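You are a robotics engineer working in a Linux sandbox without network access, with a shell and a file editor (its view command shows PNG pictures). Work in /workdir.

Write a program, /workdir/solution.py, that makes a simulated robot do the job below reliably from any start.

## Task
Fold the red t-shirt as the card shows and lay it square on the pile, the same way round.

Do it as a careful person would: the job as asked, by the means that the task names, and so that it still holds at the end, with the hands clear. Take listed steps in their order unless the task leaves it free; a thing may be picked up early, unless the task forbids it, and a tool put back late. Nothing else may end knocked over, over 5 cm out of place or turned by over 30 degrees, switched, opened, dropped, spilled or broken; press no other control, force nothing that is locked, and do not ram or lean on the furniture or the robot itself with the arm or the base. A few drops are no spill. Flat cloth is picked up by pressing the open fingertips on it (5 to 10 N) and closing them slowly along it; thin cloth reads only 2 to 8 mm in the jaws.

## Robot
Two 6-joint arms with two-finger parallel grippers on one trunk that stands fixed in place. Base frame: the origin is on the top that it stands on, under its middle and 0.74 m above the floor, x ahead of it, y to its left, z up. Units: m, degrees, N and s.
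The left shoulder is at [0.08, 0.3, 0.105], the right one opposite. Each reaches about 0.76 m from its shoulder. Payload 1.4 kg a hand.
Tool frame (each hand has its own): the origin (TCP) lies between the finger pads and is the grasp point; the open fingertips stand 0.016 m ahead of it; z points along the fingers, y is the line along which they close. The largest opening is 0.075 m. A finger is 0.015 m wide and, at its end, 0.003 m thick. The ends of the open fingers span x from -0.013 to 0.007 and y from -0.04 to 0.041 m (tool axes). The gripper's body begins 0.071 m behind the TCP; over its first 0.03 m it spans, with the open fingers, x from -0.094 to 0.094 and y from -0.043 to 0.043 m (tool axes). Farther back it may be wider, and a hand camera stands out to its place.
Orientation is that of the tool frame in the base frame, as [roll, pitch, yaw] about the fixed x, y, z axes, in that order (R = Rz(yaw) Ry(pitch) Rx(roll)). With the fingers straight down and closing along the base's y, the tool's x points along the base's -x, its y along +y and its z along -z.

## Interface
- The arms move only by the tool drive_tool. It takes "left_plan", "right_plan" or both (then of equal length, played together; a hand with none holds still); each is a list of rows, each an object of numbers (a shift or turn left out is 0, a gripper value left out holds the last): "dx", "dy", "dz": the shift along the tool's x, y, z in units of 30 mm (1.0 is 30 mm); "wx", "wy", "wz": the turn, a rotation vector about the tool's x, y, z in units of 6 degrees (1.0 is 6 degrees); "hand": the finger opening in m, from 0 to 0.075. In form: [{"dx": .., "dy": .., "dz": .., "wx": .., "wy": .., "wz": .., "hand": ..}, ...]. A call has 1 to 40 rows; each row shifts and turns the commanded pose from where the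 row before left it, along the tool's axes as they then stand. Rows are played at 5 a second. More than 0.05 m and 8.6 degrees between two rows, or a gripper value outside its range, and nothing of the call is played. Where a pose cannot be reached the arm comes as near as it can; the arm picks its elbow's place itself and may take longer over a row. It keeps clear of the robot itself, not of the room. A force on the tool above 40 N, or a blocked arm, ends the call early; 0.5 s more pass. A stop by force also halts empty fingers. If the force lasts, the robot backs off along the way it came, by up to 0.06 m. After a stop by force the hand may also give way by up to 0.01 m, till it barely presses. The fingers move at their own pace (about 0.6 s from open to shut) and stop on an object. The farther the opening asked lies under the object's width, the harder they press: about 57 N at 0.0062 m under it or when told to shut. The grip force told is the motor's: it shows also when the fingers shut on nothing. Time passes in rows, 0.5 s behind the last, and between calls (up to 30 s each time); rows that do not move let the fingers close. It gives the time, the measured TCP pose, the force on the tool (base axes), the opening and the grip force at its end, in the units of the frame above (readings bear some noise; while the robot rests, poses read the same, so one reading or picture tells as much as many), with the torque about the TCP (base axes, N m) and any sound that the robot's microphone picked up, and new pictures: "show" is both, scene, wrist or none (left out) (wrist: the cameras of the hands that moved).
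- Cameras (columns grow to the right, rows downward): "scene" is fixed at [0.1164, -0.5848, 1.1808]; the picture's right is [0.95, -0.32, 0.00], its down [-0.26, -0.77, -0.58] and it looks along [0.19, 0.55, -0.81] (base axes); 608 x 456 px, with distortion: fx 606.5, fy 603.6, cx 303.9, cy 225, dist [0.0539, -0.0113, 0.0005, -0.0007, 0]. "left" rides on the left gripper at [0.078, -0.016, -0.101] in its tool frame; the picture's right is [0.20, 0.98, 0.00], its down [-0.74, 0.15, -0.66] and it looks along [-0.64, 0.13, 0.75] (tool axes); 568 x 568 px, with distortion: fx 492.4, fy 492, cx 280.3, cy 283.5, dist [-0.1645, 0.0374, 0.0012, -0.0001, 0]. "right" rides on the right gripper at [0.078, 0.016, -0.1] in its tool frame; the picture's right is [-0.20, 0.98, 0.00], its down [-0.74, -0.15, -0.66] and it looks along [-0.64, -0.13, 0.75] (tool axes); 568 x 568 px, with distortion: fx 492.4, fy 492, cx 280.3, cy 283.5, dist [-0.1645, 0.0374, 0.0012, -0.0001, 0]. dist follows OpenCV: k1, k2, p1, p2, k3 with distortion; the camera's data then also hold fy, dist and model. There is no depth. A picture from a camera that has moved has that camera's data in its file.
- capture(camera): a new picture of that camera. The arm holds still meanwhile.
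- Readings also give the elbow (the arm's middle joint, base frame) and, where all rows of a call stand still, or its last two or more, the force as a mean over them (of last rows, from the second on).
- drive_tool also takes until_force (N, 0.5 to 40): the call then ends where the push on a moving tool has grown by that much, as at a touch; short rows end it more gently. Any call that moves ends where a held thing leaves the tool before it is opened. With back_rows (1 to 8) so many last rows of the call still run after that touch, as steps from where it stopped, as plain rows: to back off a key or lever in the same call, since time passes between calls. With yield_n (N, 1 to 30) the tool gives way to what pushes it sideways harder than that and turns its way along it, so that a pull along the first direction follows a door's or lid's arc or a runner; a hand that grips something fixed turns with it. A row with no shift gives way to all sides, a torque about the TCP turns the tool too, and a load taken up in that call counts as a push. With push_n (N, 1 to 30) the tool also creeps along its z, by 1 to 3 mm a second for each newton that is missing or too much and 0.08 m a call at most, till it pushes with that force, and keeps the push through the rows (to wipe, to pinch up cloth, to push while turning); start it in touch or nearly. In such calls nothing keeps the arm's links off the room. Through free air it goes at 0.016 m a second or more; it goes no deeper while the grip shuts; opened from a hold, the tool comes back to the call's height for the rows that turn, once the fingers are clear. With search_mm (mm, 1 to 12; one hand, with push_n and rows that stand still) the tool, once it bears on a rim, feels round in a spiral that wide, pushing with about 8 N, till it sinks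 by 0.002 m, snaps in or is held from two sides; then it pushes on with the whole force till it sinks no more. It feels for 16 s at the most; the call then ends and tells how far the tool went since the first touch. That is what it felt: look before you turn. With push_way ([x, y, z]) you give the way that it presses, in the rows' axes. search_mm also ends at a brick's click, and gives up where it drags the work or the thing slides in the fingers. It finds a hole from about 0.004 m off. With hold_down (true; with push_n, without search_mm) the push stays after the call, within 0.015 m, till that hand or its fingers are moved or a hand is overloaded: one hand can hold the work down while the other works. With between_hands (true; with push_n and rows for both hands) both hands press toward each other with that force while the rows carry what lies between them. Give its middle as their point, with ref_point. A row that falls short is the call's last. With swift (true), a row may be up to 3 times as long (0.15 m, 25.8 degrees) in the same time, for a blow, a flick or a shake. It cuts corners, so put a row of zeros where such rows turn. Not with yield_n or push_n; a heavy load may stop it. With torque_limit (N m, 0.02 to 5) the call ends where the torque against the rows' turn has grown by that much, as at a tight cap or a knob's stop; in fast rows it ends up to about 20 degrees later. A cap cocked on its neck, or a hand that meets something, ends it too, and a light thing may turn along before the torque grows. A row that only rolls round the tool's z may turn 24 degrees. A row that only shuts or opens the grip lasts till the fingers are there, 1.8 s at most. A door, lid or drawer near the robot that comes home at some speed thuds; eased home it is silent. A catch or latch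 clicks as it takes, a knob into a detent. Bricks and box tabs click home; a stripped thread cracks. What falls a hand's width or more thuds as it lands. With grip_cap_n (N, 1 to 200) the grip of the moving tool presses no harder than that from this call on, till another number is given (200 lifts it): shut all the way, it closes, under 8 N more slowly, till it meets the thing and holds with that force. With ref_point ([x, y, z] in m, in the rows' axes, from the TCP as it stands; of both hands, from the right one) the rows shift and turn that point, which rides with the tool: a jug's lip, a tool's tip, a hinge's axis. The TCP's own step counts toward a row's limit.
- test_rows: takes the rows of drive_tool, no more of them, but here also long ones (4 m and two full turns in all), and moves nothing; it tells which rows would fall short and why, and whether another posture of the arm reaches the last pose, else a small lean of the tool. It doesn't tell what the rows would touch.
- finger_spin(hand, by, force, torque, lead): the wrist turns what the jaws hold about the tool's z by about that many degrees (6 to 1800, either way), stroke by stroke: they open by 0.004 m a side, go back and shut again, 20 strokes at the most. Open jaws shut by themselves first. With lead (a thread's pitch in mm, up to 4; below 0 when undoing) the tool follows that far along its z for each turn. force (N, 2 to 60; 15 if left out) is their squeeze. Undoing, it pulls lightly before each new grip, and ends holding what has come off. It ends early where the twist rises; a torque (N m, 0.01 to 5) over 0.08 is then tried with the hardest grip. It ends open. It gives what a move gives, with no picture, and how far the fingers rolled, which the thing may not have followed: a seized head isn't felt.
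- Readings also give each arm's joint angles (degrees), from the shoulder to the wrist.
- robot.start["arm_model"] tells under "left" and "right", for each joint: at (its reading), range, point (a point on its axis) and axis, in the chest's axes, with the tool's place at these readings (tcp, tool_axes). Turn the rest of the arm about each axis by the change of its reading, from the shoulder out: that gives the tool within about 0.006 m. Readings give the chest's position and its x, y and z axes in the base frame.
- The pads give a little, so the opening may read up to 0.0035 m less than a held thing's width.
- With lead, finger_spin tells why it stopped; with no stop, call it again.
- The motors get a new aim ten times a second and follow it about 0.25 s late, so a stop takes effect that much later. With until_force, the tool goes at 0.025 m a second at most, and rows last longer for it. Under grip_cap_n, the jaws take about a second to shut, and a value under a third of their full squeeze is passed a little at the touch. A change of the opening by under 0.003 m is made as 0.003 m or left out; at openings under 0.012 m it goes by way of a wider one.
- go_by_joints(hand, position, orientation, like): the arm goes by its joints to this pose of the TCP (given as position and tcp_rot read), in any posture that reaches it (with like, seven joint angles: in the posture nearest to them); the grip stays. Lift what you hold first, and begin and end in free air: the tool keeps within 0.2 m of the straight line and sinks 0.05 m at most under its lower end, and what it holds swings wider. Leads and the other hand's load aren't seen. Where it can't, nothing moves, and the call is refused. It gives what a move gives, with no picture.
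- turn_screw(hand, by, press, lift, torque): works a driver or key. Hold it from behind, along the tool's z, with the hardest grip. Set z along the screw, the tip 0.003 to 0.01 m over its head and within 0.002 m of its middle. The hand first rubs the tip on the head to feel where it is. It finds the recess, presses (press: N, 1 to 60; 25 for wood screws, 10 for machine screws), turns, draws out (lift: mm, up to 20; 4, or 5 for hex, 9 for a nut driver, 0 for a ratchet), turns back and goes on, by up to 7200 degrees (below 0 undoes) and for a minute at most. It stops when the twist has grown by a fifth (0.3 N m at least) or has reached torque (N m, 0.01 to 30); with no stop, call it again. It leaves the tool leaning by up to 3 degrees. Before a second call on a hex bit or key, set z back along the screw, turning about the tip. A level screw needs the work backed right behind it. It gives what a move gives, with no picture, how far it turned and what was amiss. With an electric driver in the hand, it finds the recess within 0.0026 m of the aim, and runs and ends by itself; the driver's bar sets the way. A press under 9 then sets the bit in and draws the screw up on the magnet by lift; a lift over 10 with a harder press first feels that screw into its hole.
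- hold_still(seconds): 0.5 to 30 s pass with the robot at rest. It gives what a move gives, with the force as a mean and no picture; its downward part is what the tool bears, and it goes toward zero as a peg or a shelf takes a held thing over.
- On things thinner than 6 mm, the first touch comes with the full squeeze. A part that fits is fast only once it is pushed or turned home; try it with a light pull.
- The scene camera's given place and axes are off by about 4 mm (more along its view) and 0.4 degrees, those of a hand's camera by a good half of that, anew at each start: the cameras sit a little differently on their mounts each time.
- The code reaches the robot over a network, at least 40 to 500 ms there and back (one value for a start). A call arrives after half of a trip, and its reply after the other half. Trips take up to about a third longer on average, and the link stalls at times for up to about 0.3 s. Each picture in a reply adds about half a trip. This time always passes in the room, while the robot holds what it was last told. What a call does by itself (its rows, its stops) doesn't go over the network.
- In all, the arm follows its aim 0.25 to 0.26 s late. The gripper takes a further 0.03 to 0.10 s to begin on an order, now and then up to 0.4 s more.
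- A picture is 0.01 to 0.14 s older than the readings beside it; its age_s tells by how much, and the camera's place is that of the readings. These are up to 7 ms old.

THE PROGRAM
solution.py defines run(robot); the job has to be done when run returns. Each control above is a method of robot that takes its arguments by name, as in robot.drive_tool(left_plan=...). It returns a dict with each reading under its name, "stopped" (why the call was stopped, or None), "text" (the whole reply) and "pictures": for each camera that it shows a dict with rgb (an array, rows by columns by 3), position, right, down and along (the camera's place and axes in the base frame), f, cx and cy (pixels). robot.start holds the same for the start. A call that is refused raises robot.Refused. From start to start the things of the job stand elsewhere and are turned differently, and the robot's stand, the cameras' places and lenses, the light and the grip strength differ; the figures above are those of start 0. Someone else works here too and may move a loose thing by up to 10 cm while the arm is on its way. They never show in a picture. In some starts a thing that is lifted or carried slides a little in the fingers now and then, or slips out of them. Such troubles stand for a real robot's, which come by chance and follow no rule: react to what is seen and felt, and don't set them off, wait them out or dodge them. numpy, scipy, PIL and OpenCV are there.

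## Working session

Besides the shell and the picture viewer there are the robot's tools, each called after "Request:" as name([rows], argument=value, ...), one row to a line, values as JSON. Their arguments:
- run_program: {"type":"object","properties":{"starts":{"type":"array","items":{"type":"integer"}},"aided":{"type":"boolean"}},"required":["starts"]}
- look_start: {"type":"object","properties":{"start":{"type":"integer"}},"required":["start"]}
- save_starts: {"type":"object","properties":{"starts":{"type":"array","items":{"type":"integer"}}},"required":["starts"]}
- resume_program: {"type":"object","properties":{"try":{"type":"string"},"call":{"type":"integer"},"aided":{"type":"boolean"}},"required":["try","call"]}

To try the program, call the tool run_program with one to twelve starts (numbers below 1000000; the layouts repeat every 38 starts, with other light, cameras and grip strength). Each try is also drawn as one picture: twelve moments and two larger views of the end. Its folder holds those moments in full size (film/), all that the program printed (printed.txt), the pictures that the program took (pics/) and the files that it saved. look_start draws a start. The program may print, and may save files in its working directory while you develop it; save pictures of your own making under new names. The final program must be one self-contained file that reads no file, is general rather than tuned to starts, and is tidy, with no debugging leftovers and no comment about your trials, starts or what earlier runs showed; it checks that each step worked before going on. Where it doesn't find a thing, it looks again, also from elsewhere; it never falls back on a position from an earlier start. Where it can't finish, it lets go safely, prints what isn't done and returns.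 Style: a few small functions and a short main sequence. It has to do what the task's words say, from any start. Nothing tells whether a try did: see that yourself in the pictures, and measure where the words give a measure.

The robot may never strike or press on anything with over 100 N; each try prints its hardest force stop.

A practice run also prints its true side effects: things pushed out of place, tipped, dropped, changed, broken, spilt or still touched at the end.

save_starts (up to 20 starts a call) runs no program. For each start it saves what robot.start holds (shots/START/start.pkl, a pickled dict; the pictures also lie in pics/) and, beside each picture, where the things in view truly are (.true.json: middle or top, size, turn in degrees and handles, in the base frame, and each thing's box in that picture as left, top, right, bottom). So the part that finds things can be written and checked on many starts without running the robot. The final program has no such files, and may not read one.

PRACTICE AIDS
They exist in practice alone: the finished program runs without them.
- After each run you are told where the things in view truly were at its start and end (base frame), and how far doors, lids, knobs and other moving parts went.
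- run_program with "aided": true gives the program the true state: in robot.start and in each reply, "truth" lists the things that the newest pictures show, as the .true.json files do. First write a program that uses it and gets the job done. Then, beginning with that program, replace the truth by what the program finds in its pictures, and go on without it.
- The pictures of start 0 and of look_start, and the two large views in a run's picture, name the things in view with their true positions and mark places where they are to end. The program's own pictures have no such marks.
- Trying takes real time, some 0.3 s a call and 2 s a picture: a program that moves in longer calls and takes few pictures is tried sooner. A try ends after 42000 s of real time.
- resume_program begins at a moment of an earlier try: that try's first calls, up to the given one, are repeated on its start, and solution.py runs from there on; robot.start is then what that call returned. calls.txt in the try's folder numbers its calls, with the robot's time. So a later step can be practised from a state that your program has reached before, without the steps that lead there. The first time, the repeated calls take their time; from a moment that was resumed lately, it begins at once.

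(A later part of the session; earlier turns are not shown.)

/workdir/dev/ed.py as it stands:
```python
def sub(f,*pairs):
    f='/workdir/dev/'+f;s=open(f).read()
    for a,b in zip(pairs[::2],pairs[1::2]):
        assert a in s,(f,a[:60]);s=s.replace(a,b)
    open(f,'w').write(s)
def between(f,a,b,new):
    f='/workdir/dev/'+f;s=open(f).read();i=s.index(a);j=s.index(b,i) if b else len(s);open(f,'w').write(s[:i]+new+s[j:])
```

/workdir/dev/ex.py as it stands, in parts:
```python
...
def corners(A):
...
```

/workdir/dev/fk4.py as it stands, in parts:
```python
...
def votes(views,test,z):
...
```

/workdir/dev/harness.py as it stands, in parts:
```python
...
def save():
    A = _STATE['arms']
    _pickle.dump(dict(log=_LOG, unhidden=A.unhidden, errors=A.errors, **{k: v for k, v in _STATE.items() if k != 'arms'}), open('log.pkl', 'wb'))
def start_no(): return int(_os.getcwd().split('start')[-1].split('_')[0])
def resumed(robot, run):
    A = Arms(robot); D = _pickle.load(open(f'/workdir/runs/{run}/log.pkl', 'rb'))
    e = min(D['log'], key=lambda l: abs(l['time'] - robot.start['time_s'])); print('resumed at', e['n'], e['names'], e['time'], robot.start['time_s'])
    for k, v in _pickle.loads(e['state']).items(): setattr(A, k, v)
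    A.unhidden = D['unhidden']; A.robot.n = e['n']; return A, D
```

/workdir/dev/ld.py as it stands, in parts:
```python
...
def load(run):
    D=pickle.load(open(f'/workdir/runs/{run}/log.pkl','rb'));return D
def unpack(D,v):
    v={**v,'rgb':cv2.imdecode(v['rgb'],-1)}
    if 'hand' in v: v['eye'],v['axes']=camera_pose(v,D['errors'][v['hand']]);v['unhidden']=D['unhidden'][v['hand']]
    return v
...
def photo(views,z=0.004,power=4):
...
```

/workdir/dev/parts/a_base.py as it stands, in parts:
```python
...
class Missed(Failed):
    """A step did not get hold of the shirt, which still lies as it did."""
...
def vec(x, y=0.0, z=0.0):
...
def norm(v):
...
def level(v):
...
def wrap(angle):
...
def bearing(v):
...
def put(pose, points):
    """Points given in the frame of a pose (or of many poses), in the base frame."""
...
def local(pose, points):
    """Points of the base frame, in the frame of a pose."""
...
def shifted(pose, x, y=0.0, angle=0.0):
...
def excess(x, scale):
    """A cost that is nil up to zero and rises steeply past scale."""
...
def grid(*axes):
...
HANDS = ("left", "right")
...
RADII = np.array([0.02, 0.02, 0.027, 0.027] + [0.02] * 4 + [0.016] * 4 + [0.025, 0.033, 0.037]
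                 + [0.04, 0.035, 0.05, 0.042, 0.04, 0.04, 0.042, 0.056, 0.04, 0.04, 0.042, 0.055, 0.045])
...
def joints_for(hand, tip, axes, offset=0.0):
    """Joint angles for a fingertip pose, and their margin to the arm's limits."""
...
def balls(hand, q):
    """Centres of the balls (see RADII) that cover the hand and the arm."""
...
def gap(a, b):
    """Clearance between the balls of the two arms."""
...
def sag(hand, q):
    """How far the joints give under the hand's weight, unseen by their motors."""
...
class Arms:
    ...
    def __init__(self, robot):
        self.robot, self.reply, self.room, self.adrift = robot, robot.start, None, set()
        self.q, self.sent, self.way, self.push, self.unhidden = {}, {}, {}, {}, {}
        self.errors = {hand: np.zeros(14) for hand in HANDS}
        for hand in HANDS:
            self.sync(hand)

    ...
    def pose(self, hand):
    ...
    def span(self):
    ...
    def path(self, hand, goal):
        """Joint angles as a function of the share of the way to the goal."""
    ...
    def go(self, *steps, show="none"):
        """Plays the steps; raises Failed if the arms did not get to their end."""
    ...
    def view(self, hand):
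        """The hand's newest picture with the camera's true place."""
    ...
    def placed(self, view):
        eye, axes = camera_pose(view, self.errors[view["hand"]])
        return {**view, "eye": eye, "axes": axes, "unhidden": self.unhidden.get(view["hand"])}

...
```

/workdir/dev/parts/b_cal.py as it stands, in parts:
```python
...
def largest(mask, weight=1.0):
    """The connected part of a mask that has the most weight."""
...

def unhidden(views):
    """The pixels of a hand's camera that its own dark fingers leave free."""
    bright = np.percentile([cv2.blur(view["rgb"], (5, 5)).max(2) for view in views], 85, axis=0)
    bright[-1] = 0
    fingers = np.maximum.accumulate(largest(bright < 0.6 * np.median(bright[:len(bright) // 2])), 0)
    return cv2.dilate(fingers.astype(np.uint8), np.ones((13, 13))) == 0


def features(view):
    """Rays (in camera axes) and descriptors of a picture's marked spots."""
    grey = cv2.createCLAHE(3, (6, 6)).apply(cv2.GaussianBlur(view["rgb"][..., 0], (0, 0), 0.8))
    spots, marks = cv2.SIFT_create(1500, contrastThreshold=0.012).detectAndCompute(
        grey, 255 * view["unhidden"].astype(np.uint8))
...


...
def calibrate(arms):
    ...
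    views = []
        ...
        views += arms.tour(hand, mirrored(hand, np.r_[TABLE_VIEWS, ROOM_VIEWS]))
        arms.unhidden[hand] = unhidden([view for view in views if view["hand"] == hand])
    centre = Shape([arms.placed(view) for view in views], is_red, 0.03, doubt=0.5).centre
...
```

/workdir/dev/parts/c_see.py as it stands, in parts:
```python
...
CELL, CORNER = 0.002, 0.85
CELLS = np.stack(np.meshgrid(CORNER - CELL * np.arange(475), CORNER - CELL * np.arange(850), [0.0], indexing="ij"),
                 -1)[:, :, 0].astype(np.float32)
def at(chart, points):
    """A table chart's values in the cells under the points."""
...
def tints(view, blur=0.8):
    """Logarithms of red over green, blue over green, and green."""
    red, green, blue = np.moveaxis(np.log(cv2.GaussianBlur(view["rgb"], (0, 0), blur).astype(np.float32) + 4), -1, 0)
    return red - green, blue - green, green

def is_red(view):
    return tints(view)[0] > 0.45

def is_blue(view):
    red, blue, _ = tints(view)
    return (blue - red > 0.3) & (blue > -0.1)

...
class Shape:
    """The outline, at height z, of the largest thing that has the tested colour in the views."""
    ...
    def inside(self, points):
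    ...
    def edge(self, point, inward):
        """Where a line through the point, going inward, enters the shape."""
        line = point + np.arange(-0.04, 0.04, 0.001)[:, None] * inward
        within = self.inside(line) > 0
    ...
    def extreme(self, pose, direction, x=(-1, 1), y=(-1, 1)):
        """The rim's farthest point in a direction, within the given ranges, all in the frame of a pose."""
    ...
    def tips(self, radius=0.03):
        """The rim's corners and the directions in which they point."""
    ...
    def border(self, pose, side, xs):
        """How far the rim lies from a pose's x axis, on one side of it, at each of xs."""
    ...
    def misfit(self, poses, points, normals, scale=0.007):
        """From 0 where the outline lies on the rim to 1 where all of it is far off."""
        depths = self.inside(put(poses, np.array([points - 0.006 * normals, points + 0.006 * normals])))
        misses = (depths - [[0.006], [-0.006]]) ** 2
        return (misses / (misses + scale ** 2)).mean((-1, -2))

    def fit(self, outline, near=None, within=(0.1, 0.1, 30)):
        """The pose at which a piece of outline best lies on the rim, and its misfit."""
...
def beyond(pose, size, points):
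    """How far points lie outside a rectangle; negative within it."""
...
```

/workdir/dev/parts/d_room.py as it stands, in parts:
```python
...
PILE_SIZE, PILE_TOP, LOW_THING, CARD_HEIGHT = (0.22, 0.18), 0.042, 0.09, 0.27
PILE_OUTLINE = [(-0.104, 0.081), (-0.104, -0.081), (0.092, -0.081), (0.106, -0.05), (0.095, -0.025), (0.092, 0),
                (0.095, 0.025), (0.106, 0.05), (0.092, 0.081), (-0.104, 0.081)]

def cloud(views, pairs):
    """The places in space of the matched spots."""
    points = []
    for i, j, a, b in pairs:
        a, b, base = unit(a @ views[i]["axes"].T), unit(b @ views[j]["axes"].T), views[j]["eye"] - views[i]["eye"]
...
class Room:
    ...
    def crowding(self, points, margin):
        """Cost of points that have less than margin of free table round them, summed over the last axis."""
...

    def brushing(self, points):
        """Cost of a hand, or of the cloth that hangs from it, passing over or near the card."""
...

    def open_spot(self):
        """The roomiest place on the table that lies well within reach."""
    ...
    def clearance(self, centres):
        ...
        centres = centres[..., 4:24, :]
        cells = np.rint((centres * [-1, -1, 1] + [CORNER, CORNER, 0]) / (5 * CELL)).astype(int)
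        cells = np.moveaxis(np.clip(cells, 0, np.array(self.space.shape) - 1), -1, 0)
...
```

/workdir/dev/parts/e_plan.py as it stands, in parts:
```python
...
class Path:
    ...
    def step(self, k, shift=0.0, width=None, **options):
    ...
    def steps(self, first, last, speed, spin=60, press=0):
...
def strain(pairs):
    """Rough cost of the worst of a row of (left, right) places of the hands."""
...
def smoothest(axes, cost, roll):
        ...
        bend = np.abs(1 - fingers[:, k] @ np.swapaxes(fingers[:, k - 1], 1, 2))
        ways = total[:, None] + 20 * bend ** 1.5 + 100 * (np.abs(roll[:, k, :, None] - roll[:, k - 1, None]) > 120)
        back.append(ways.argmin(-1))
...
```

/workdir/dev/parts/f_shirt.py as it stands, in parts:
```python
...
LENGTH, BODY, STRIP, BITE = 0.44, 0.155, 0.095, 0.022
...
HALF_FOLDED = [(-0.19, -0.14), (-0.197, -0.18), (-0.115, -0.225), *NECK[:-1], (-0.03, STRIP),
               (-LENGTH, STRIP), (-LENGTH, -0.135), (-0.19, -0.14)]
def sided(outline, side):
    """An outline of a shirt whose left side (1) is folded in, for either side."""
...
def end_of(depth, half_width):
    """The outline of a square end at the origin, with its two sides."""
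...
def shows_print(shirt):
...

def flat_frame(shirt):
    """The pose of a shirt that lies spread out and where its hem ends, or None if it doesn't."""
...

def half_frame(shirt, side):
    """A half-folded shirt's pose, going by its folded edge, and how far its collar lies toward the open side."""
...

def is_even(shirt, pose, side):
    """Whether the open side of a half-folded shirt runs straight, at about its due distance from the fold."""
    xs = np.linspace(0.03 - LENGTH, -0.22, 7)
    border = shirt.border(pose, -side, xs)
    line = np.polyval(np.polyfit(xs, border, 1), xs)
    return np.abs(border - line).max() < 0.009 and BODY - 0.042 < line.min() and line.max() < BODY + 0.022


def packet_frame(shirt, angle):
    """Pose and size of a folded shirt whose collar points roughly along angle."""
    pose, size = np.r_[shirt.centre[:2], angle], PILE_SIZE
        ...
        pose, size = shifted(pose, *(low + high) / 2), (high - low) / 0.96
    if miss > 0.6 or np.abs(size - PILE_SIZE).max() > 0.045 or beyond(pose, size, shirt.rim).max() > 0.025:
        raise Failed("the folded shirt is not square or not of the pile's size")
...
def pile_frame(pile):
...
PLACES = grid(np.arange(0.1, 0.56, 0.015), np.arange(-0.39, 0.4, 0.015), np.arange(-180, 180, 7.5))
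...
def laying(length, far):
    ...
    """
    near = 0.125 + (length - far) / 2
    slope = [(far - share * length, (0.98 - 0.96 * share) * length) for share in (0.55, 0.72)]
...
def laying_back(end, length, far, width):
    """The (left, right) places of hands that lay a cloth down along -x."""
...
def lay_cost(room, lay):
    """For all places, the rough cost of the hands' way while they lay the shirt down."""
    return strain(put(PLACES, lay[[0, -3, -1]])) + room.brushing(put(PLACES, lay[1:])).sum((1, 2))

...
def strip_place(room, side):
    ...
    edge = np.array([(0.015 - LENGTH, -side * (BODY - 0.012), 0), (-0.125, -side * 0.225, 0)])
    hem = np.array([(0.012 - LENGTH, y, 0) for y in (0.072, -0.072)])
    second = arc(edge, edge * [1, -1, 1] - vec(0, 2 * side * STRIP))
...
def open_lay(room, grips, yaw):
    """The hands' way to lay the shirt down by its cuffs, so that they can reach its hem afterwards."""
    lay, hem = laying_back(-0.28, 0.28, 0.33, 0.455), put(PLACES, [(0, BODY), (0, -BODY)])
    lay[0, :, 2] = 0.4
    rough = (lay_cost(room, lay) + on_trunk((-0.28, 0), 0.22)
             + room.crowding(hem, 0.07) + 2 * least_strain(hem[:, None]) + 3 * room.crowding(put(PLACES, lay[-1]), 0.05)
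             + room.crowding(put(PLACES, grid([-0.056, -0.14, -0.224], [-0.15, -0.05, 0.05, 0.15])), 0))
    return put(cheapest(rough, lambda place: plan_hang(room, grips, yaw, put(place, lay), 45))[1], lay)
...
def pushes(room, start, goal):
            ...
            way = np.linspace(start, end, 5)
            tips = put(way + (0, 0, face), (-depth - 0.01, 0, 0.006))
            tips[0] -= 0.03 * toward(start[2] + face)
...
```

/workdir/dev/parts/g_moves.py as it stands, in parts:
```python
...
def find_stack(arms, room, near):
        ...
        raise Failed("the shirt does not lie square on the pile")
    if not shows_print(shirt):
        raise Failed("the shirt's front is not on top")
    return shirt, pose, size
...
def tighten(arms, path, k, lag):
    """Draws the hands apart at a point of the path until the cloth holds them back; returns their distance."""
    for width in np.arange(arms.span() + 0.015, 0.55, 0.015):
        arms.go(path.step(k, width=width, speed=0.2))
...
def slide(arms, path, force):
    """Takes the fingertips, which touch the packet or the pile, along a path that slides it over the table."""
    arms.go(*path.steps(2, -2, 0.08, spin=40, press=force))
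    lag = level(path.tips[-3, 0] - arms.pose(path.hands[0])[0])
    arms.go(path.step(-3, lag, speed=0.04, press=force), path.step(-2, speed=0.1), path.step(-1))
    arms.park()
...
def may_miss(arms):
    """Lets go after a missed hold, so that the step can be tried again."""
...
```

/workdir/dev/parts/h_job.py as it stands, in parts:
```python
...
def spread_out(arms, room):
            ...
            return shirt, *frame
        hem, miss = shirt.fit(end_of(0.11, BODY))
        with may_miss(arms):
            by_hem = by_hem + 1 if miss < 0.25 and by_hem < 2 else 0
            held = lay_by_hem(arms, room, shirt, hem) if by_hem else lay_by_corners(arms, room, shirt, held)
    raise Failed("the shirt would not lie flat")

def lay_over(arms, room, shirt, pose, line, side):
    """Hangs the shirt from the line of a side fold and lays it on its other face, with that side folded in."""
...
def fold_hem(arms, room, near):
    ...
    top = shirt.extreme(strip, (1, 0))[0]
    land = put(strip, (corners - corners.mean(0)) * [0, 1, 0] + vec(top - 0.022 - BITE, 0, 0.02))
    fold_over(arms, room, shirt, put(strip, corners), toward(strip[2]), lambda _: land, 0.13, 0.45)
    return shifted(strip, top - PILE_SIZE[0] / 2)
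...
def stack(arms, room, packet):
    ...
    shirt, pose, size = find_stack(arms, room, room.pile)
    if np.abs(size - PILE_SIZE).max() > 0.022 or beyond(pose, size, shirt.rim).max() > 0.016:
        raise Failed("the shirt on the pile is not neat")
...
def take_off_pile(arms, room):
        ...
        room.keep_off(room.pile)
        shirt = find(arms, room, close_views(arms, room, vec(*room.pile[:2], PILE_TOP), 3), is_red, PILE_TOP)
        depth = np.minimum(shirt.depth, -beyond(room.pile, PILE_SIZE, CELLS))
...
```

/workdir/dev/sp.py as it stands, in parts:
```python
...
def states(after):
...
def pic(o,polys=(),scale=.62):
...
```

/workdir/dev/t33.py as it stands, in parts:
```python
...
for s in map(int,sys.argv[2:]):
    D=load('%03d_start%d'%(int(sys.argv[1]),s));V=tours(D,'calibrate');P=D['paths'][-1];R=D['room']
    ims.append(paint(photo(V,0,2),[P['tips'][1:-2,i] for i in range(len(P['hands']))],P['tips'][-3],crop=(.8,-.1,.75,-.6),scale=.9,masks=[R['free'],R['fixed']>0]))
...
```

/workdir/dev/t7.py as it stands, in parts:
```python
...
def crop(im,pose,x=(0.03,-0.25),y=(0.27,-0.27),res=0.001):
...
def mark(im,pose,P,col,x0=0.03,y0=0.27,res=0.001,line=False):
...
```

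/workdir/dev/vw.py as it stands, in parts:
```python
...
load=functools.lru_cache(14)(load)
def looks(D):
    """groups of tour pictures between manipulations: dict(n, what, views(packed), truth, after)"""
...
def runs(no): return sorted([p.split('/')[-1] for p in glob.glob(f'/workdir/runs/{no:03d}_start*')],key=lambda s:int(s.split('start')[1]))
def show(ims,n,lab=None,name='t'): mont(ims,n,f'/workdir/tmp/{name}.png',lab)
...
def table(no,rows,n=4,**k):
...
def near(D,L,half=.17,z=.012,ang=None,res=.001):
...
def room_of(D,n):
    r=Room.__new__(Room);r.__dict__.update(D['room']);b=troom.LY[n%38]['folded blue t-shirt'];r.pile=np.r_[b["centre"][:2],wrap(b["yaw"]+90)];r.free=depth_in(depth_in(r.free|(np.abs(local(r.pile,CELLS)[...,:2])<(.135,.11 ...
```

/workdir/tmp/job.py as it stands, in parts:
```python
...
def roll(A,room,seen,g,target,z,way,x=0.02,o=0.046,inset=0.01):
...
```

```bash
cd /workdir/dev; cat > t34.py <<'E'
from vw import *
import vw
out=[]
for no in (23,35):
  for r in runs(no):
    D=vw.load.__wrapped__(r)
    for l in D['log']:
        st=pickle.loads(l['state']);q={h:joints_for(h,*st['sent'][h])[0] for h in HANDS};qt={h:st['q'][h]+st['errors'][h][:6]+sag(h,st['q'][h]) for h in HANDS}
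        B={h:balls(h,q[h]) for h in HANDS};g=gap(*B.values());gt=gap(*[balls(h,qt[h])+vec(*st['errors'][h][12:]) for h in HANDS])
        d=norm(B['left'][:26,None]-B['right'][:26])-RADII[:26,None]-RADII[:26]
        if min(g,gt)<.03: out.append((round(float(g)*1e3),round(float(gt)*1e3),r[4:],l['n'],l['names'][0],*map(int,np.unravel_index(d.argmin(),d.shape))))
for o in sorted(out)[:16]: print(*o)
D=load('035_start127');P=D['paths'][-1];print(P['tips'][:3].round(3).tolist(),{h:D['errors'][h].round(2).tolist() for h in HANDS})
for l in D['log'][-8:-2]:
    st=pickle.loads(l['state']);print(l['n'],{h:(joints_for(h,*st['sent'][h])[0].round().tolist(),st['q'][h].round().tolist()) for h in HANDS})
E
python t34.py
```

```text
-2 34 start148 151 carry 5 12
-1 13 start127 180 press_on 15 11
2 0 start127 181 put_down 15 11
3 16 start148 150 pinch 5 11
3 43 start120 232 let_go 15 15
5 488 start127 182 park 15 11
6 14 start117 171 pinch 15 12
8 5 start83 171 put_down 15 11
8 7 start94 214 press_on 15 12
8 27 start110 54 press_on 15 15
10 0 start79 168 put_down 15 11
10 7 start94 215 pinch 4 10
10 10 start79 167 press_on 15 12
14 26 start83 169 press_on 15 11
15 13 start83 170 press_on 15 12
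15 36 start117 172 carry 15 12
[[[0.117, -0.071, 0.09], [0.228, -0.111, 0.09]], [[0.117, -0.071, 0.0], [0.228, -0.111, 0.0]], [[0.138, -0.021, 0.08], [0.249, -0.061, 0.079]]] {'left': [0.28, 0.24, 0.01, -1.75, -3.18, 3.02, 0.13, -0.0, 0.06, 0.0, -0.0, -0.0, 0.0, 0.0], 'right': [-0.17, 0.19, -0.05, -0.76, -2.19, -0.18, 0.48, 0.07, 0.09, 0.0, -0.0, 0.0, -0.0, -0.0]}
175 {'left': ([0.0, -36.0, 111.0, 74.0, 1.0, 0.0], [0.0, -35.0, 110.0, 75.0, 0.0, 0.0]), 'right': ([12.0, -26.0, 96.0, 79.0, 46.0, 110.0], [0.0, -35.0, 110.0, 75.0, 0.0, 0.0])}
176 {'left': ([0.0, -36.0, 111.0, 74.0, 1.0, 0.0], [27.0, -32.0, 114.0, 83.0, -24.0, -111.0]), 'right': ([-0.0, -36.0, 111.0, 74.0, -1.0, -0.0], [0.0, -35.0, 110.0, 75.0, 0.0, 0.0])}
177 {'left': ([27.0, -32.0, 115.0, 84.0, -24.0, -112.0], [0.0, -35.0, 110.0, 75.0, 0.0, 0.0]), 'right': ([-0.0, -36.0, 111.0, 74.0, -1.0, -0.0], [0.0, -35.0, 110.0, 75.0, 0.0, 0.0])}
178 {'left': ([-0.0, -36.0, 109.0, 74.0, 1.0, 0.0], [-58.0, 3.0, 130.0, 8.0, -46.0, -42.0]), 'right': ([-0.0, -36.0, 111.0, 74.0, -1.0, -0.0], [26.0, 8.0, 108.0, 75.0, 25.0, 47.0])}
179 {'left': ([-58.0, 4.0, 131.0, 7.0, -47.0, -42.0], [-77.0, 36.0, 82.0, 67.0, 0.0, -41.0]), 'right': ([26.0, 8.0, 108.0, 74.0, 25.0, 48.0], [24.0, 31.0, 107.0, 70.0, 29.0, 41.0])}
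180 {'left': ([-64.0, 10.0, 118.0, 32.0, -27.0, -35.0], [-77.0, 36.0, 82.0, 67.0, 0.0, -41.0]), 'right': ([25.0, 16.0, 109.0, 73.0, 23.0, 44.0], [24.0, 31.0, 107.0, 70.0, 29.0, 41.0])}
```

```bash
cd /workdir/dev; cat > t35.py <<'E'
from vw import *
ims=[];lab=[]
for r in sys.argv[1:]:
    D=load(r)
    for i,L in enumerate(looks(D)):
        if L['truth'] and L['truth']['centre'][2]>.04:
            V=[unpack(D,v) for v in L['views']][:3];ims.append(near(D,dict(L,views=L['views'][:3]),half=.15));s=Shape(V,is_red,PILE_TOP+.012,doubt=.1)
            t=L['truth'];K=np.array(t['own_corners']+[t['neck']]);c=np.array(t['centre']);g=np.r_[c[:2],bearing(K[4]-c)]
            yes,no=votes(V,is_red,PILE_TOP+.012);ims.append(crop(np.dstack([yes*80,s.mask*120,s.holes*255]).astype(np.uint8),g,(.15,-.15),(.132,-.132),.001));lab+=['%s/%d'%(r[9:],i),L['after']]
show(ims[:14],7 if len(ims)>8 else 4,lab[:14])
E
python t35.py 035_start117 035_start148; tail -25 /workdir/runs/035_start148/notes.txt | grep -v "^#" | cut -c1-200;  grep -E "packet_frame|relief|pile_frame<find" /workdir/runs/035_start148/notes.txt | cut -c1-150
```

```text
    fit<packet_frame [0.205, -0.422, 36.383] 0.411
    fit<packet_frame [0.208, -0.432, 35.783] 0.176
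    packet_frame<find_packet [0.209, -0.432, 35.783] [0.209, 0.2] out 0.009
    shows_print<find_stack True 929
    path bring [0, 1, 0, 0, 1, 0, 0, 0] spins [180] cpu 72 rss 508
    strayed<press_on 0.0
    fit<packet_frame [0.147, -0.502, 36.663] 0.456
    fit<packet_frame [0.146, -0.514, 35.463] 0.179
    packet_frame<find_packet [0.147, -0.514, 35.463] [0.204, 0.2] out 0.01
    shows_print<find_stack True 886
    pile_frame<find_pile [0.157, -0.512, 33.588]
    pile_frame<find_pile [0.157, -0.512, 33.143]
    fit<packet_frame [0.304, 0.152, 83.352] 0.419
    fit<packet_frame [0.312, 0.141, 84.272] 0.164
    packet_frame<find_packet [0.312, 0.141, 84.272] [0.197, 0.199] out 0.01
    fit<packet_frame [0.195, 0.121, 134.08] 0.41
    fit<packet_frame [0.207, 0.122, 134.68] 0.15
    packet_frame<find_packet [0.207, 0.122, 134.68] [0.202, 0.199] out 0.011
    pile_frame<find_pile [0.158, -0.511, 33.063]
    pile_frame<find_pile [0.311, -0.153, 42.359]
    pile_frame<find_pile [0.312, -0.153, 42.106]
    fit<packet_frame [0.195, 0.121, 134.68] 0.409
    fit<packet_frame [0.208, 0.121, 134.96] 0.143
    packet_frame<find_packet [0.207, 0.122, 134.96] [0.202, 0.199] out 0.011
    fit<packet_frame [0.306, -0.143, 47.226] 0.405
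    fit<packet_frame [0.31, -0.154, 45.706] 0.227
    packet_frame<find_packet [0.31, -0.154, 45.706] [0.207, 0.202] out 0.01
    relief<pat_smooth [0.014, 0.024, 0.032, 0.036]
    fit<packet_frame [0.304, -0.143, 48.746] 0.43
    fit<packet_frame [0.309, -0.154, 47.226] 0.226
    packet_frame<find_packet [0.308, -0.154, 47.226] [0.206, 0.203] out 0.006
    fit<packet_frame [0.24, -0.248, 42.406] 0.422
    fit<packet_frame [0.247, -0.257, 39.726] 0.211
    packet_frame<find_packet [0.247, -0.257, 39.726] [0.207, 0.203] out 0.007
    fit<packet_frame [0.3, -0.338, 27.983] 0.438
    fit<packet_frame [0.3, -0.349, 27.103] 0.168
    packet_frame<find_packet [0.299, -0.349, 27.103] [0.205, 0.201] out 0.008
    fit<packet_frame [0.205, -0.422, 36.383] 0.411
    fit<packet_frame [0.208, -0.432, 35.783] 0.176
    packet_frame<find_packet [0.209, -0.432, 35.783] [0.209, 0.2] out 0.009
    fit<packet_frame [0.147, -0.502, 36.663] 0.456
    fit<packet_frame [0.146, -0.514, 35.463] 0.179
    packet_frame<find_packet [0.147, -0.514, 35.463] [0.204, 0.2] out 0.01
```

View /workdir/tmp/t.png

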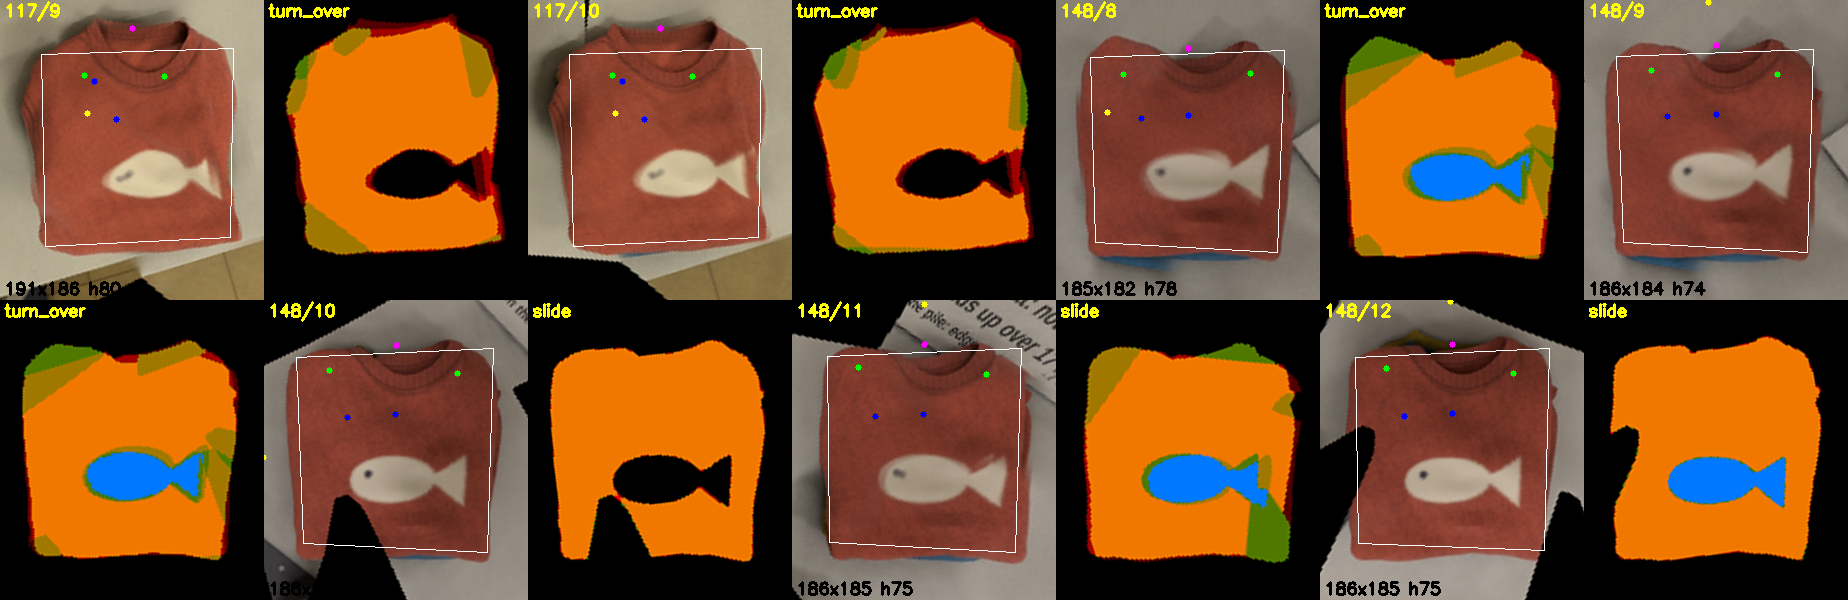

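```bash
cd /workdir/dev; grep -h "^LENGTH" old1/*/f_shirt.py old1/*.py 2>/dev/null | sort | uniq -c; python - <<'E'
from vw import *
import vw
for r in ('035_start148','035_start117'):
    D=load(r);seq=[]
    for l in D['log']:
        T={t['name'][7:11]:np.r_[t['centre'],t['yaw']] for t in l['truth'] or [] if t['name'].startswith('folded')}
        if len(T)==2:
            b,y=T['blue'],T['yell'];row=(*np.round(b[:2],3).tolist(),round(b[3]),'rel',*np.round(local(np.r_[y[:2],y[3]+90],b)[:2]*1e3).astype(int).tolist(),round(wrap(b[3]-y[3])))
            if not seq or abs(seq[-1][0]-row[0])+abs(seq[-1][1]-row[1])>.004: seq.append(row)
    print(r,*seq,sep='\n  ')
for r in ('023_start94','023_start96','035_start117','035_start127','035_start148'):
    D=load(r)
    for i,L in enumerate(looks(D)):
        if L['after'] in('second_side','hem') and i>2:
            t=L['truth'];K=np.array(t['own_corners']+[t['neck']]);s=Shape([unpack(D,v) for v in L['views']],is_red,.006 if L['after']!='hem' else .012,doubt=.1)
            (c,wh,a)=cv2.minAreaRect(s.rim[:,:2].astype(np.float32));a=min([a+90*k for k in range(4)],key=lambda x:abs(wrap(x-bearing(K[4]-s.centre))));g=np.r_[c,a];p=local(g,s.rim);xs=np.linspace(p[:,0].min()+.025,p[:,0].max()-.035,7)
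            print(r,i,L['after'],'len %.3f'%np.ptp(p[:,0]),'neck %.3f'%(local(g,K[4])[0]-p[:,0].min()),(s.border(g,1,xs)+s.border(g,-1,xs)).round(3))
E
```

```text
      2 LENGTH, BODY, STRIP, BITE = 0.44, 0.155, 0.09, 0.022
      1 LENGTH, BODY, STRIP, BITE = 0.44, 0.155, 0.095, 0.022
      1 LENGTH,BODY,STRIP=0.45,0.16,0.09
035_start148
  (0.165, -0.505, -55, 'rel', -8, 8, 3)
  (0.314, -0.174, -50, 'rel', -6, 8, 3)
  (0.326, -0.153, -51, 'rel', -7, 9, 2)
  (0.321, -0.158, -49, 'rel', -7, 8, 2)
  (0.262, -0.26, -56, 'rel', -8, 10, 2)
  (0.308, -0.348, -68, 'rel', -11, 5, 1)
  (0.31, -0.353, -67, 'rel', -11, 5, 2)
  (0.222, -0.436, -58, 'rel', -13, 5, 3)
  (0.219, -0.438, -58, 'rel', -13, 5, 2)
  (0.168, -0.504, -57, 'rel', -13, 5, 2)
  (0.158, -0.518, -57, 'rel', -13, 5, 3)
035_start117
  (0.57, 0.436, 29, 'rel', -9, 8, 3)
  (0.396, 0.134, 35, 'rel', -11, 13, 3)
  (0.39, 0.124, 34, 'rel', -11, 12, 2)
  (0.398, 0.121, 36, 'rel', -15, 11, 3)
  (0.4, 0.117, 37, 'rel', -15, 12, 4)
  (0.321, 0.263, 33, 'rel', 5, 7, 2)
  (0.32, 0.266, 33, 'rel', 6, 7, 2)
  (0.382, 0.305, 26, 'rel', 8, -13, 0)
  (0.429, 0.335, 27, 'rel', 8, -10, 0)
  (0.462, 0.359, 25, 'rel', 9, -15, 0)
023_start94 4 hem len 0.418 neck 0.416 [0.305 0.297 0.297 0.299 0.36  0.364 0.208]
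023_start94 7 second_side len 0.434 neck 0.424 [0.17  0.167 0.174 0.176 0.175 0.175 0.171]
023_start94 8 hem len 0.211 neck 0.209 [0.19  0.189 0.183 0.185 0.184 0.175 0.186]
023_start96 5 second_side len 0.432 neck 0.425 [0.185 0.182 0.179 0.179 0.18  0.178 0.175]
023_start96 6 hem len 0.206 neck 0.208 [0.194 0.193 0.193 0.192 0.193 0.191 0.188]
035_start117 5 second_side len 0.436 neck 0.429 [0.165 0.171 0.18  0.184 0.186 0.193 0.185]
035_start117 6 hem len 0.214 neck 0.212 [0.196 0.193 0.196 0.198 0.198 0.186 0.184]
035_start127 5 second_side len 0.439 neck 0.434 [0.166 0.174 0.176 0.18  0.186 0.187 0.185]
035_start148 4 second_side len 0.435 neck 0.421 [0.172 0.182 0.19  0.193 0.192 0.192 0.191]
035_start148 5 hem len 0.208 neck 0.198 [0.21  0.203 0.199 0.198 0.194 0.192 0.193]
```

```bash
cd /workdir/dev; python - <<'E'
from ed import *
# white reference
sub('parts/a_base.py','self.q, self.sent, self.way, self.push, self.unhidden = {}, {}, {}, {}, {}','self.q, self.sent, self.way, self.push, self.optics = {}, {}, {}, {}, {}',
 'return {**view, "eye": eye, "axes": axes, "unhidden": self.unhidden.get(view["hand"])}','return {**view, "eye": eye, "axes": axes, **self.optics.get(view["hand"], {})}')
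between('parts/b_cal.py','def unhidden(views):','def features','''def optics(views):
    """The pixels of a hand's camera that its own dark fingers leave free, and the colour that white has in it."""
    bright = np.percentile([cv2.blur(view["rgb"], (5, 5)).max(2) for view in views], 85, axis=0)
    bright[-1] = 0
    fingers = np.maximum.accumulate(largest(bright < 0.6 * np.median(bright[:len(bright) // 2])), 0)
    pixels = np.concatenate([view["rgb"][::8, ::8].reshape(-1, 3) for view in views])
    white = np.median(pixels[pixels[:, 1] >= np.percentile(pixels[:, 1], 78)], 0)
    return {"unhidden": cv2.dilate(fingers.astype(np.uint8), np.ones((13, 13))) == 0, "white": white}


''')
sub('parts/b_cal.py','arms.unhidden[hand] = unhidden(','arms.optics[hand] = optics(')
sub('parts/c_see.py','''    red, green, blue = np.moveaxis(np.log(cv2.GaussianBlur(view["rgb"], (0, 0), blur).astype(np.float32) + 4), -1, 0)
''','''    shares = (cv2.GaussianBlur(view["rgb"], (0, 0), blur) + np.float32(4)) / np.float32(view["white"] + 4)
    red, green, blue = np.moveaxis(np.log(shares), -1, 0)
''','tints(view)[0] > 0.45','tints(view)[0] > 0.39','(blue - red > 0.3) & (blue > -0.1)','(blue - red > 0.35) & (blue > 0.06)',
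 'np.arange(-0.04, 0.04, 0.001)','np.arange(-0.04, 0.07, 0.001)',
 '''        """From 0 where the outline lies on the rim to 1 where all of it is far off."""
        depths = self.inside(put(poses, np.array([points - 0.006 * normals, points + 0.006 * normals])))
        misses = (depths - [[0.006], [-0.006]]) ** 2
        return (misses / (misses + scale ** 2)).mean((-1, -2))
''','''        """From 0 where the outline lies on the rim to 1 where it is far outside, and more where it is within."""
        depths = self.inside(put(poses, points + np.array([-0.006, 0.006, 0.018])[:, None, None] * normals))
        misses = (depths[..., :2, :] - [[0.006], [-0.006]]) ** 2
        return (misses / (misses + scale ** 2)).mean((-1, -2)) + 2 * (depths[..., 2, :] > 0).mean(-1)
''')
sub('harness.py','unhidden=A.unhidden','optics=A.optics',"A.unhidden = D['unhidden']","A.optics = D['optics']")
sub('ld.py',"D=pickle.load(open(f'/workdir/runs/{run}/log.pkl','rb'));return D","""D=pickle.load(open(f'/workdir/runs/{run}/log.pkl','rb'))
    if 'optics' not in D: D['optics']={h:optics([{'rgb':cv2.imdecode(l['pics'][h]['rgb'],-1)} for l in D['log'][:42] if h in l['pics']][:17]) for h in HANDS}
    return D""","v['unhidden']=D['unhidden'][v['hand']]","v.update(D['optics'][v['hand']])")
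E
cat > t36.py <<'E'
from vw import *
import vw
ims=[];lab=[];E=[]
for no in (23,35):
  for r in runs(no):
    D=vw.load.__wrapped__(r);b=[t for l in D['log'] for t in l['truth'] or [] if t['name'].startswith('folded blue')][0];home=np.r_[b['centre'][:2],wrap(b['yaw']+90)]
    V=[unpack(D,v) for l in D['log'] if l['names'][:2]==['tour','close_views'] and 'find_pile' in l['names'] for v in l['pics'].values()][:3]
    if not V: continue
    s=Shape(V,is_blue,.035,doubt=.1);g=pile_frame(s);e=[*local(home,g)[:2]*1e3,wrap(g[2]-home[2]),s.fit(PILE_OUTLINE,g,(.01,.01,3))[1]*100];E.append(e)
    p=local(home,s.rim);E[-1]+=[*np.percentile(p[:,0],[5,97])*1e3,*np.percentile(p[:,1],[8,92])*1e3]
    im=crop(photo(V,.035),home,(.15,-.15),(.132,-.132),.0012);mark(im,home,s.rim,(255,255,255),.15,.132,.0012,line=True);mark(im,home,put(g,PILE_OUTLINE),(255,0,0),.15,.132,.0012,line=True);ims.append(im);lab.append(r[9:])
print(np.round(E).astype(int));show(ims,7,lab)
E
python t36.py
```

```text
[[   5    1    3   20  -98  104  -86   85]
 [   9   -8    3   20  -94  109  -96   76]
 [   5    1    2   17  -99  105  -84   86]
 [   7    8    0   20  -97  106  -77   94]
 [   5   -3   -1   22 -102  108  -87   86]
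 [   7    1    0   22  -98  110  -82   91]
 [   7   11    2   20  -98  109  -77   95]
 [   1   -3    3   21 -100  100  -89   81]
 [   8    4    3   20  -96  107  -83   88]
 [  -3    6    3   21 -107  102  -83   89]
 [  -6    1    2   20 -109   92  -86   85]
 [  -9   -3   -1   30 -113  100  -86   92]
 [   4   -1    1   19 -100  105  -86   87]
 [   7    2    4   27  -95  103  -86   85]
 [  11   -9    3   21  -92  110  -96   75]
 [   6    5    2   20  -98  105  -78   90]
 [  11    2    1   17  -97  114  -81   86]
 [ -13   -1    1   18 -116   87  -90   82]
 [   8    7    2   15  -97  110  -78   91]
 [   8   -1   -1   24  -98  112  -84   89]
 [   9    2    2   19  -94  108  -84   87]
 [  -2    4    2   18 -107  101  -82   88]
 [ -10   -3   -1   28 -116   96  -85   92]
 [   6    2    1   18  -97  102  -81   85]]
```

View /workdir/tmp/t.png

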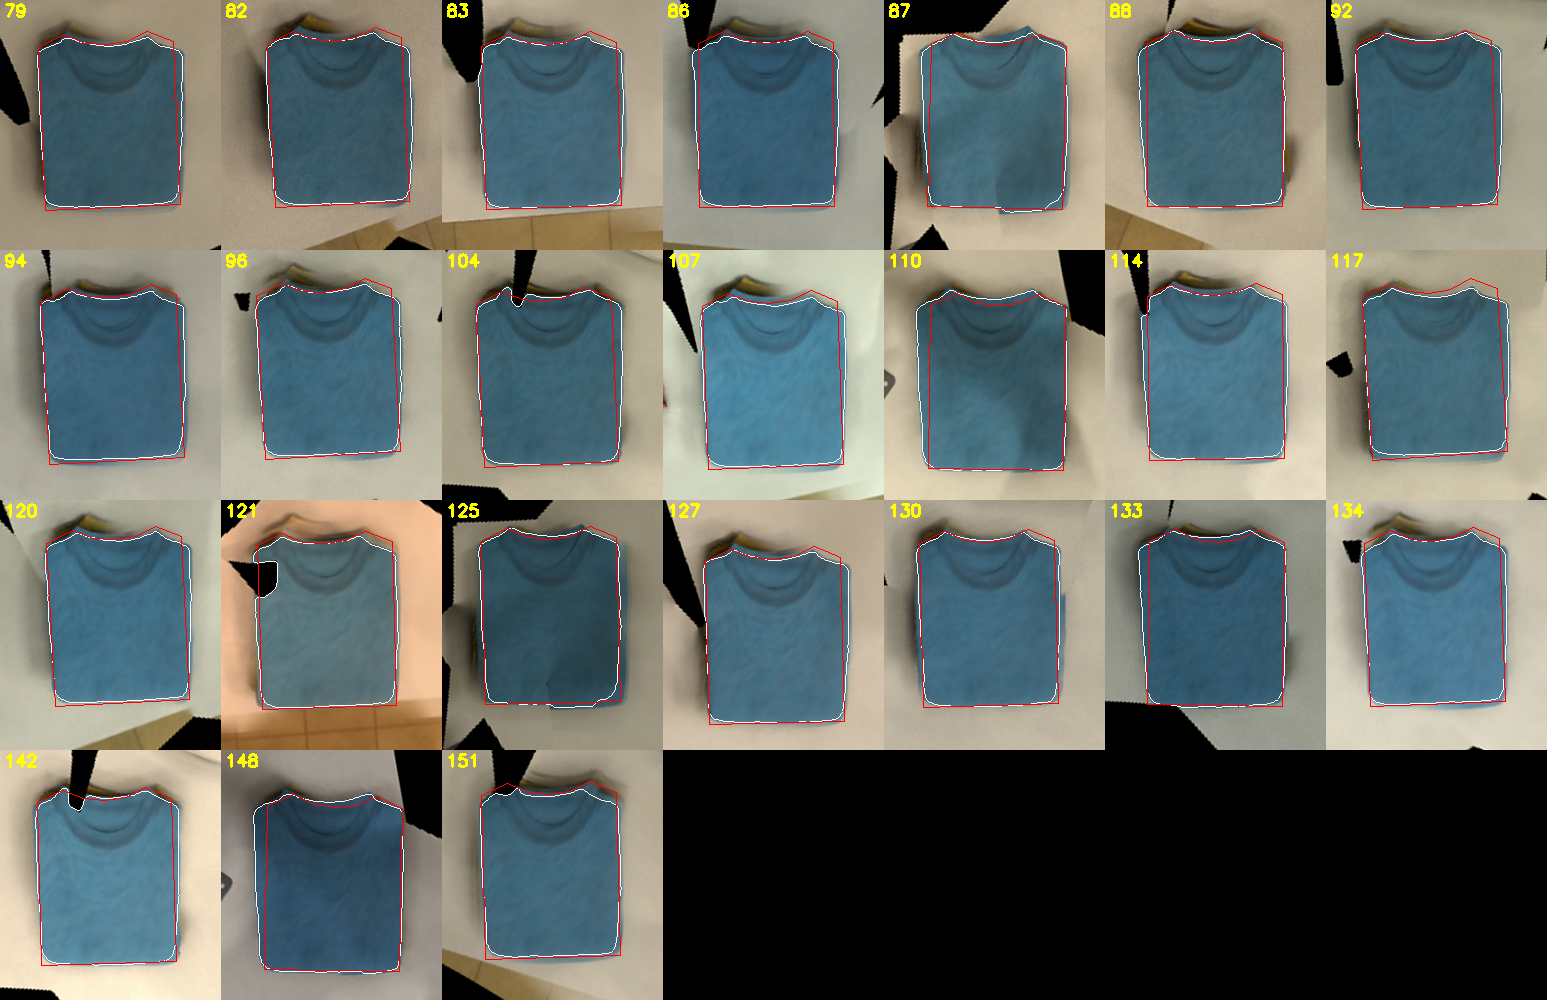

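```bash
cd /workdir/dev; python - <<'E'
from ed import *
between('parts/d_room.py','PILE_OUTLINE = ','\n\n\ndef cloud','''PILE_OUTLINE = [(-0.104, 0.081), (-0.104, -0.081), (0.09, -0.087), (0.104, -0.05), (0.095, -0.025), (0.092, 0),
                (0.095, 0.025), (0.104, 0.05), (0.09, 0.087), (-0.104, 0.081)]''')
between('parts/d_room.py','    def brushing','    def open_spot','''    def distance(self, points):
        """How far points in space are from what stands on the table."""
        cells = np.rint((points * [-1, -1, 1] + [CORNER, CORNER, 0]) / (5 * CELL)).astype(int)
        return self.space[tuple(np.moveaxis(np.clip(cells, 0, np.array(self.space.shape) - 1), -1, 0))]

    def brushing(self, tips):
        """Cost of fingertips coming near a thing, or of the cloth that hangs from them passing near the card."""
        cost = excess(0.085 - at(self.from_card, tips), 0.03) + excess(0.06 - self.distance(tips), 0.015)
        return np.minimum(cost, 60)

''')
between('parts/d_room.py','        cells = np.rint((centres',None,'''        return (np.minimum(self.distance(centres), centres[..., 2]) - RADII[4:24]).min(-1)


''')
sub('parts/e_plan.py','ways = total[:, None] + 20 * bend ** 1.5 + 100 * (np.abs(roll[:, k, :, None] - roll[:, k - 1, None]) > 120)',
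 '''flips = np.abs(roll[:, k, :, None] - roll[:, k - 1, None]) > 120
        ways = total[:, None] + (120 if k == 1 else 20) * bend ** 1.5 + 100 * flips''')
sub('parts/f_shirt.py','0.44, 0.155, 0.095, 0.022','0.44, 0.155, 0.088, 0.022',
 'near = 0.125 + (length - far) / 2','near = 0.18 + (length - far) / 2',
 '''    return strain(put(PLACES, lay[[0, -3, -1]])) + room.brushing(put(PLACES, lay[1:])).sum((1, 2))''',
 '''    way = np.r_[lay[1:], (lay[-4:-1] + lay[-3:]) / 2]
    return strain(put(PLACES, lay[[0, -3, -1]])) + room.brushing(put(PLACES, way)).sum((1, 2))''',
 '(0.072, -0.072)','(0.063, -0.063)',
 '''    lay, hem = laying_back(-0.28, 0.28, 0.33, 0.455), put(PLACES, [(0, BODY), (0, -BODY)])
    lay[0, :, 2] = 0.4
''','''    lay, hem = laying_back(-0.28, 0.36, 0.37, 0.455), put(PLACES, [(0, BODY), (0, -BODY)])
    lay[-2:, :, 2] += 0.02
''','''             + room.crowding(put(PLACES, grid([-0.056, -0.14, -0.224], [-0.15, -0.05, 0.05, 0.15])), 0))''',
'''             + room.crowding(put(PLACES, grid([0.07, -0.056, -0.14, -0.224], [-0.15, -0.05, 0.05, 0.15])), 0))''',
 '(-depth - 0.01, 0, 0.006)','(-depth - 0.01, 0, 0.011)',
 'or np.abs(size - PILE_SIZE).max() > 0.045 or','or np.abs(size - PILE_SIZE).max() > 0.03 or','if miss > 0.6 or','if miss > 0.8 or')
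between('parts/f_shirt.py','def flat_frame','def half_frame','''def hem_frame(shirt, depth, limit):
    """The pose of the hem, if it shows with so much of both sides. No end that is near the print is the hem."""
    hem, miss = shirt.fit(end_of(depth, BODY))
    near_print = shows_print(shirt) and np.median(local(hem, CELLS[shirt.holes])[:, 0]) < 0.14
    return hem if miss < limit and not near_print else None


def flat_frame(shirt):
    """The pose of a shirt that lies spread out and where its hem ends, or None if it doesn't."""
    hem = hem_frame(shirt, 0.17, 0.45)
    length = 0 if hem is None else shirt.extreme(hem, (1, 0), y=(-0.08, 0.08))[0]
    return (shifted(hem, length), -length) if 0.31 < length < 0.47 else None


''')
between('parts/f_shirt.py','def is_even','def packet_frame','''def is_even(shirt, pose, side):
    """Whether a half-folded shirt has its full length, and a straight open side at about its due distance."""
    xs = np.linspace(0.03 - LENGTH, -0.25, 7)
    border = shirt.border(pose, -side, xs)
    line = np.polyval(np.polyfit(xs, border, 1), xs)
    return (shirt.extreme(pose, (1, 0), y=(-0.08, 0.08))[0] > -0.028 and np.abs(border - line).max() < 0.009
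            and BODY - 0.042 < line.min() and line.max() < BODY + 0.025)


''')
sub('parts/g_moves.py','''    if not shows_print(shirt):
        raise''','''    red, other = votes(shirt.views, is_red, shirt.z)
    if ((other > red) & (beyond(pose, size, CELLS) < -0.02)).sum() * CELL ** 2 < 0.001:
        raise''','np.arange(arms.span() + 0.015, 0.55, 0.015)','np.arange(arms.span() + lag, 0.55, lag)',
'''    arms.go(*path.steps(2, -2, 0.08, spin=40, press=force))
    lag = level(path.tips[-3, 0] - arms.pose(path.hands[0])[0])
''','''    for k in range(2, len(path.tips) - 2):
        arms.go(path.step(k, speed=0.08, spin=40, press=force))
        lag = level(path.tips[k, 0] - arms.pose(path.hands[0])[0])
        if norm(lag) > 0.045:
            raise Missed("the fingertips have stuck")
''')
sub('parts/h_job.py','''        hem, miss = shirt.fit(end_of(0.11, BODY))
        with may_miss(arms):
            by_hem = by_hem + 1 if miss < 0.25 and by_hem < 2 else 0
''','''        hem = hem_frame(shirt, 0.11, 0.28)
        with may_miss(arms):
            by_hem = by_hem + 1 if hem is not None and by_hem < 2 else 0
''','''    land = put(strip, (corners - corners.mean(0)) * [0, 1, 0] + vec(top - 0.022 - BITE, 0, 0.02))
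''','''    crease = top - PILE_SIZE[0] - 0.018
    land = put(strip, (corners - corners.mean(0)) * [0, 1, 0] + vec(2 * crease - corners[:, 0].mean() - BITE, 0, 0.02))
''','.max() > 0.022 or beyond(pose, size, shirt.rim).max() > 0.016','.max() > 0.019 or beyond(pose, size, shirt.rim).max() > 0.016')
E
cat > t31.py <<'E'
from sp import *
S=states(['corners','hem','start']);ims=[];lab=[]
for o in S:
    s=o['s'];hem=hem_frame(s,.11,.28);K=level(o['K'][:2]);f=flat_frame(s) if o['after']=='hem' else None
    if hem is not None:
        c=put(hem,[(0,BODY),(0,-BODY)]);e=min(norm(c-K).max(),norm(c-K[::-1]).max())
        if e>.03: ims.append(pic(o,[put(hem,end_of(.11,BODY))]));lab.append(o['lab'])
    if o['after']=='hem': print(o['lab'],'%.3f'%(s.mask.sum()*CELL**2),'%.2f'%s.fit(end_of(.17,BODY))[1],f and round(f[1],2),end=' | ')
show(ims,8,lab)
print()
for no,ss in ((23,(79,83,88,94,96,107,110)),(35,(117,127,130,134,148,151))):
  for n in ss:
    D=load.__wrapped__('%03d_start%d'%(no,n));o=[]
    for i,L in enumerate(looks(D)):
        if L['after']=='lay_over' and not(n==130 and i>7):
            s=Shape([unpack(D,v) for v in L['views']],is_red,.004,doubt=.1);m,side=min((s.fit(sided(HALF_FOLDED,x))[1],x) for x in (1,-1))
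            try: g,mid=half_frame(s,side);o.append('%d:%.2f/%d/%s/%d%s'%(i,m,mid*1e3,'E' if is_even(s,g,side) else '-',s.extreme(g,(1,0),y=(-.08,.08))[0]*1e3,'P'*int(shows_print(s))))
            except Failed: o.append('%d:%.2f FAIL'%(i,m))
    print(n,*o)
E
python t31.py
```

```text
79/2 0.130 0.03 -0.42 | 83/2 0.133 0.14 -0.43 | 87/2 0.125 0.16 -0.41 | 88/2 0.115 0.12 -0.38 | 94/4 0.126 0.08 -0.43 | 94/8 0.039 0.46 None | 96/2 0.128 0.14 -0.44 | 96/6 0.040 0.44 None | 107/3 0.114 0.16 -0.37 | 110/2 0.095 0.19 None | 110/3 0.134 0.11 -0.42 | 114/2 0.078 0.30 None | 114/3 0.101 0.38 -0.39 | 117/2 0.128 0.14 -0.43 | 117/6 0.041 0.43 None | 120/8 0.054 0.56 None | 127/2 0.127 0.16 -0.42 | 130/6 0.105 0.15 -0.37 | 133/7 0.085 0.27 None | 133/8 0.073 0.51 None | 134/2 0.101 0.17 -0.38 | 148/2 0.132 0.18 -0.43 | 148/5 0.040 0.42 None | 151/2 0.132 0.07 -0.42 | 
79 3:0.40/5/-/-10P 4:0.56 FAIL
83 3:0.31/9/E/-2P 4:0.28/3/E/-7
88
94 5:0.38/14/E/-15P 6:0.33/12/E/-18
96 3:0.28/6/E/-7P 4:0.41/8/E/-13
107 4:0.58 FAIL 5:0.57 FAIL 6:0.56 FAIL 7:0.55 FAIL 8:0.56 FAIL 9:0.55 FAIL
110 4:0.40/21/E/-17 5:0.64 FAIL 6:0.93 FAIL 7:0.44/25/E/-5P 8:0.57 FAIL 9:0.45/26/E/-8P
117 3:0.41/14/E/1P 4:0.23/0/E/-2
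127 3:0.41/12/E/0P 4:0.18/0/E/-1
130 7:0.43/21/-/-41P
134 3:0.47/14/E/-24P 4:0.34/-1/E/-24 5:0.22/0/E/-16P 6:0.33/9/E/-7 7:0.33/11/E/-11P
148 3:0.35/26/E/-6
151 3:0.37/19/E/-6P 4:0.34/15/E/-7 5:0.29/17/E/-3P 6:0.38/14/E/-21 7:0.37/17/E/-9P
```

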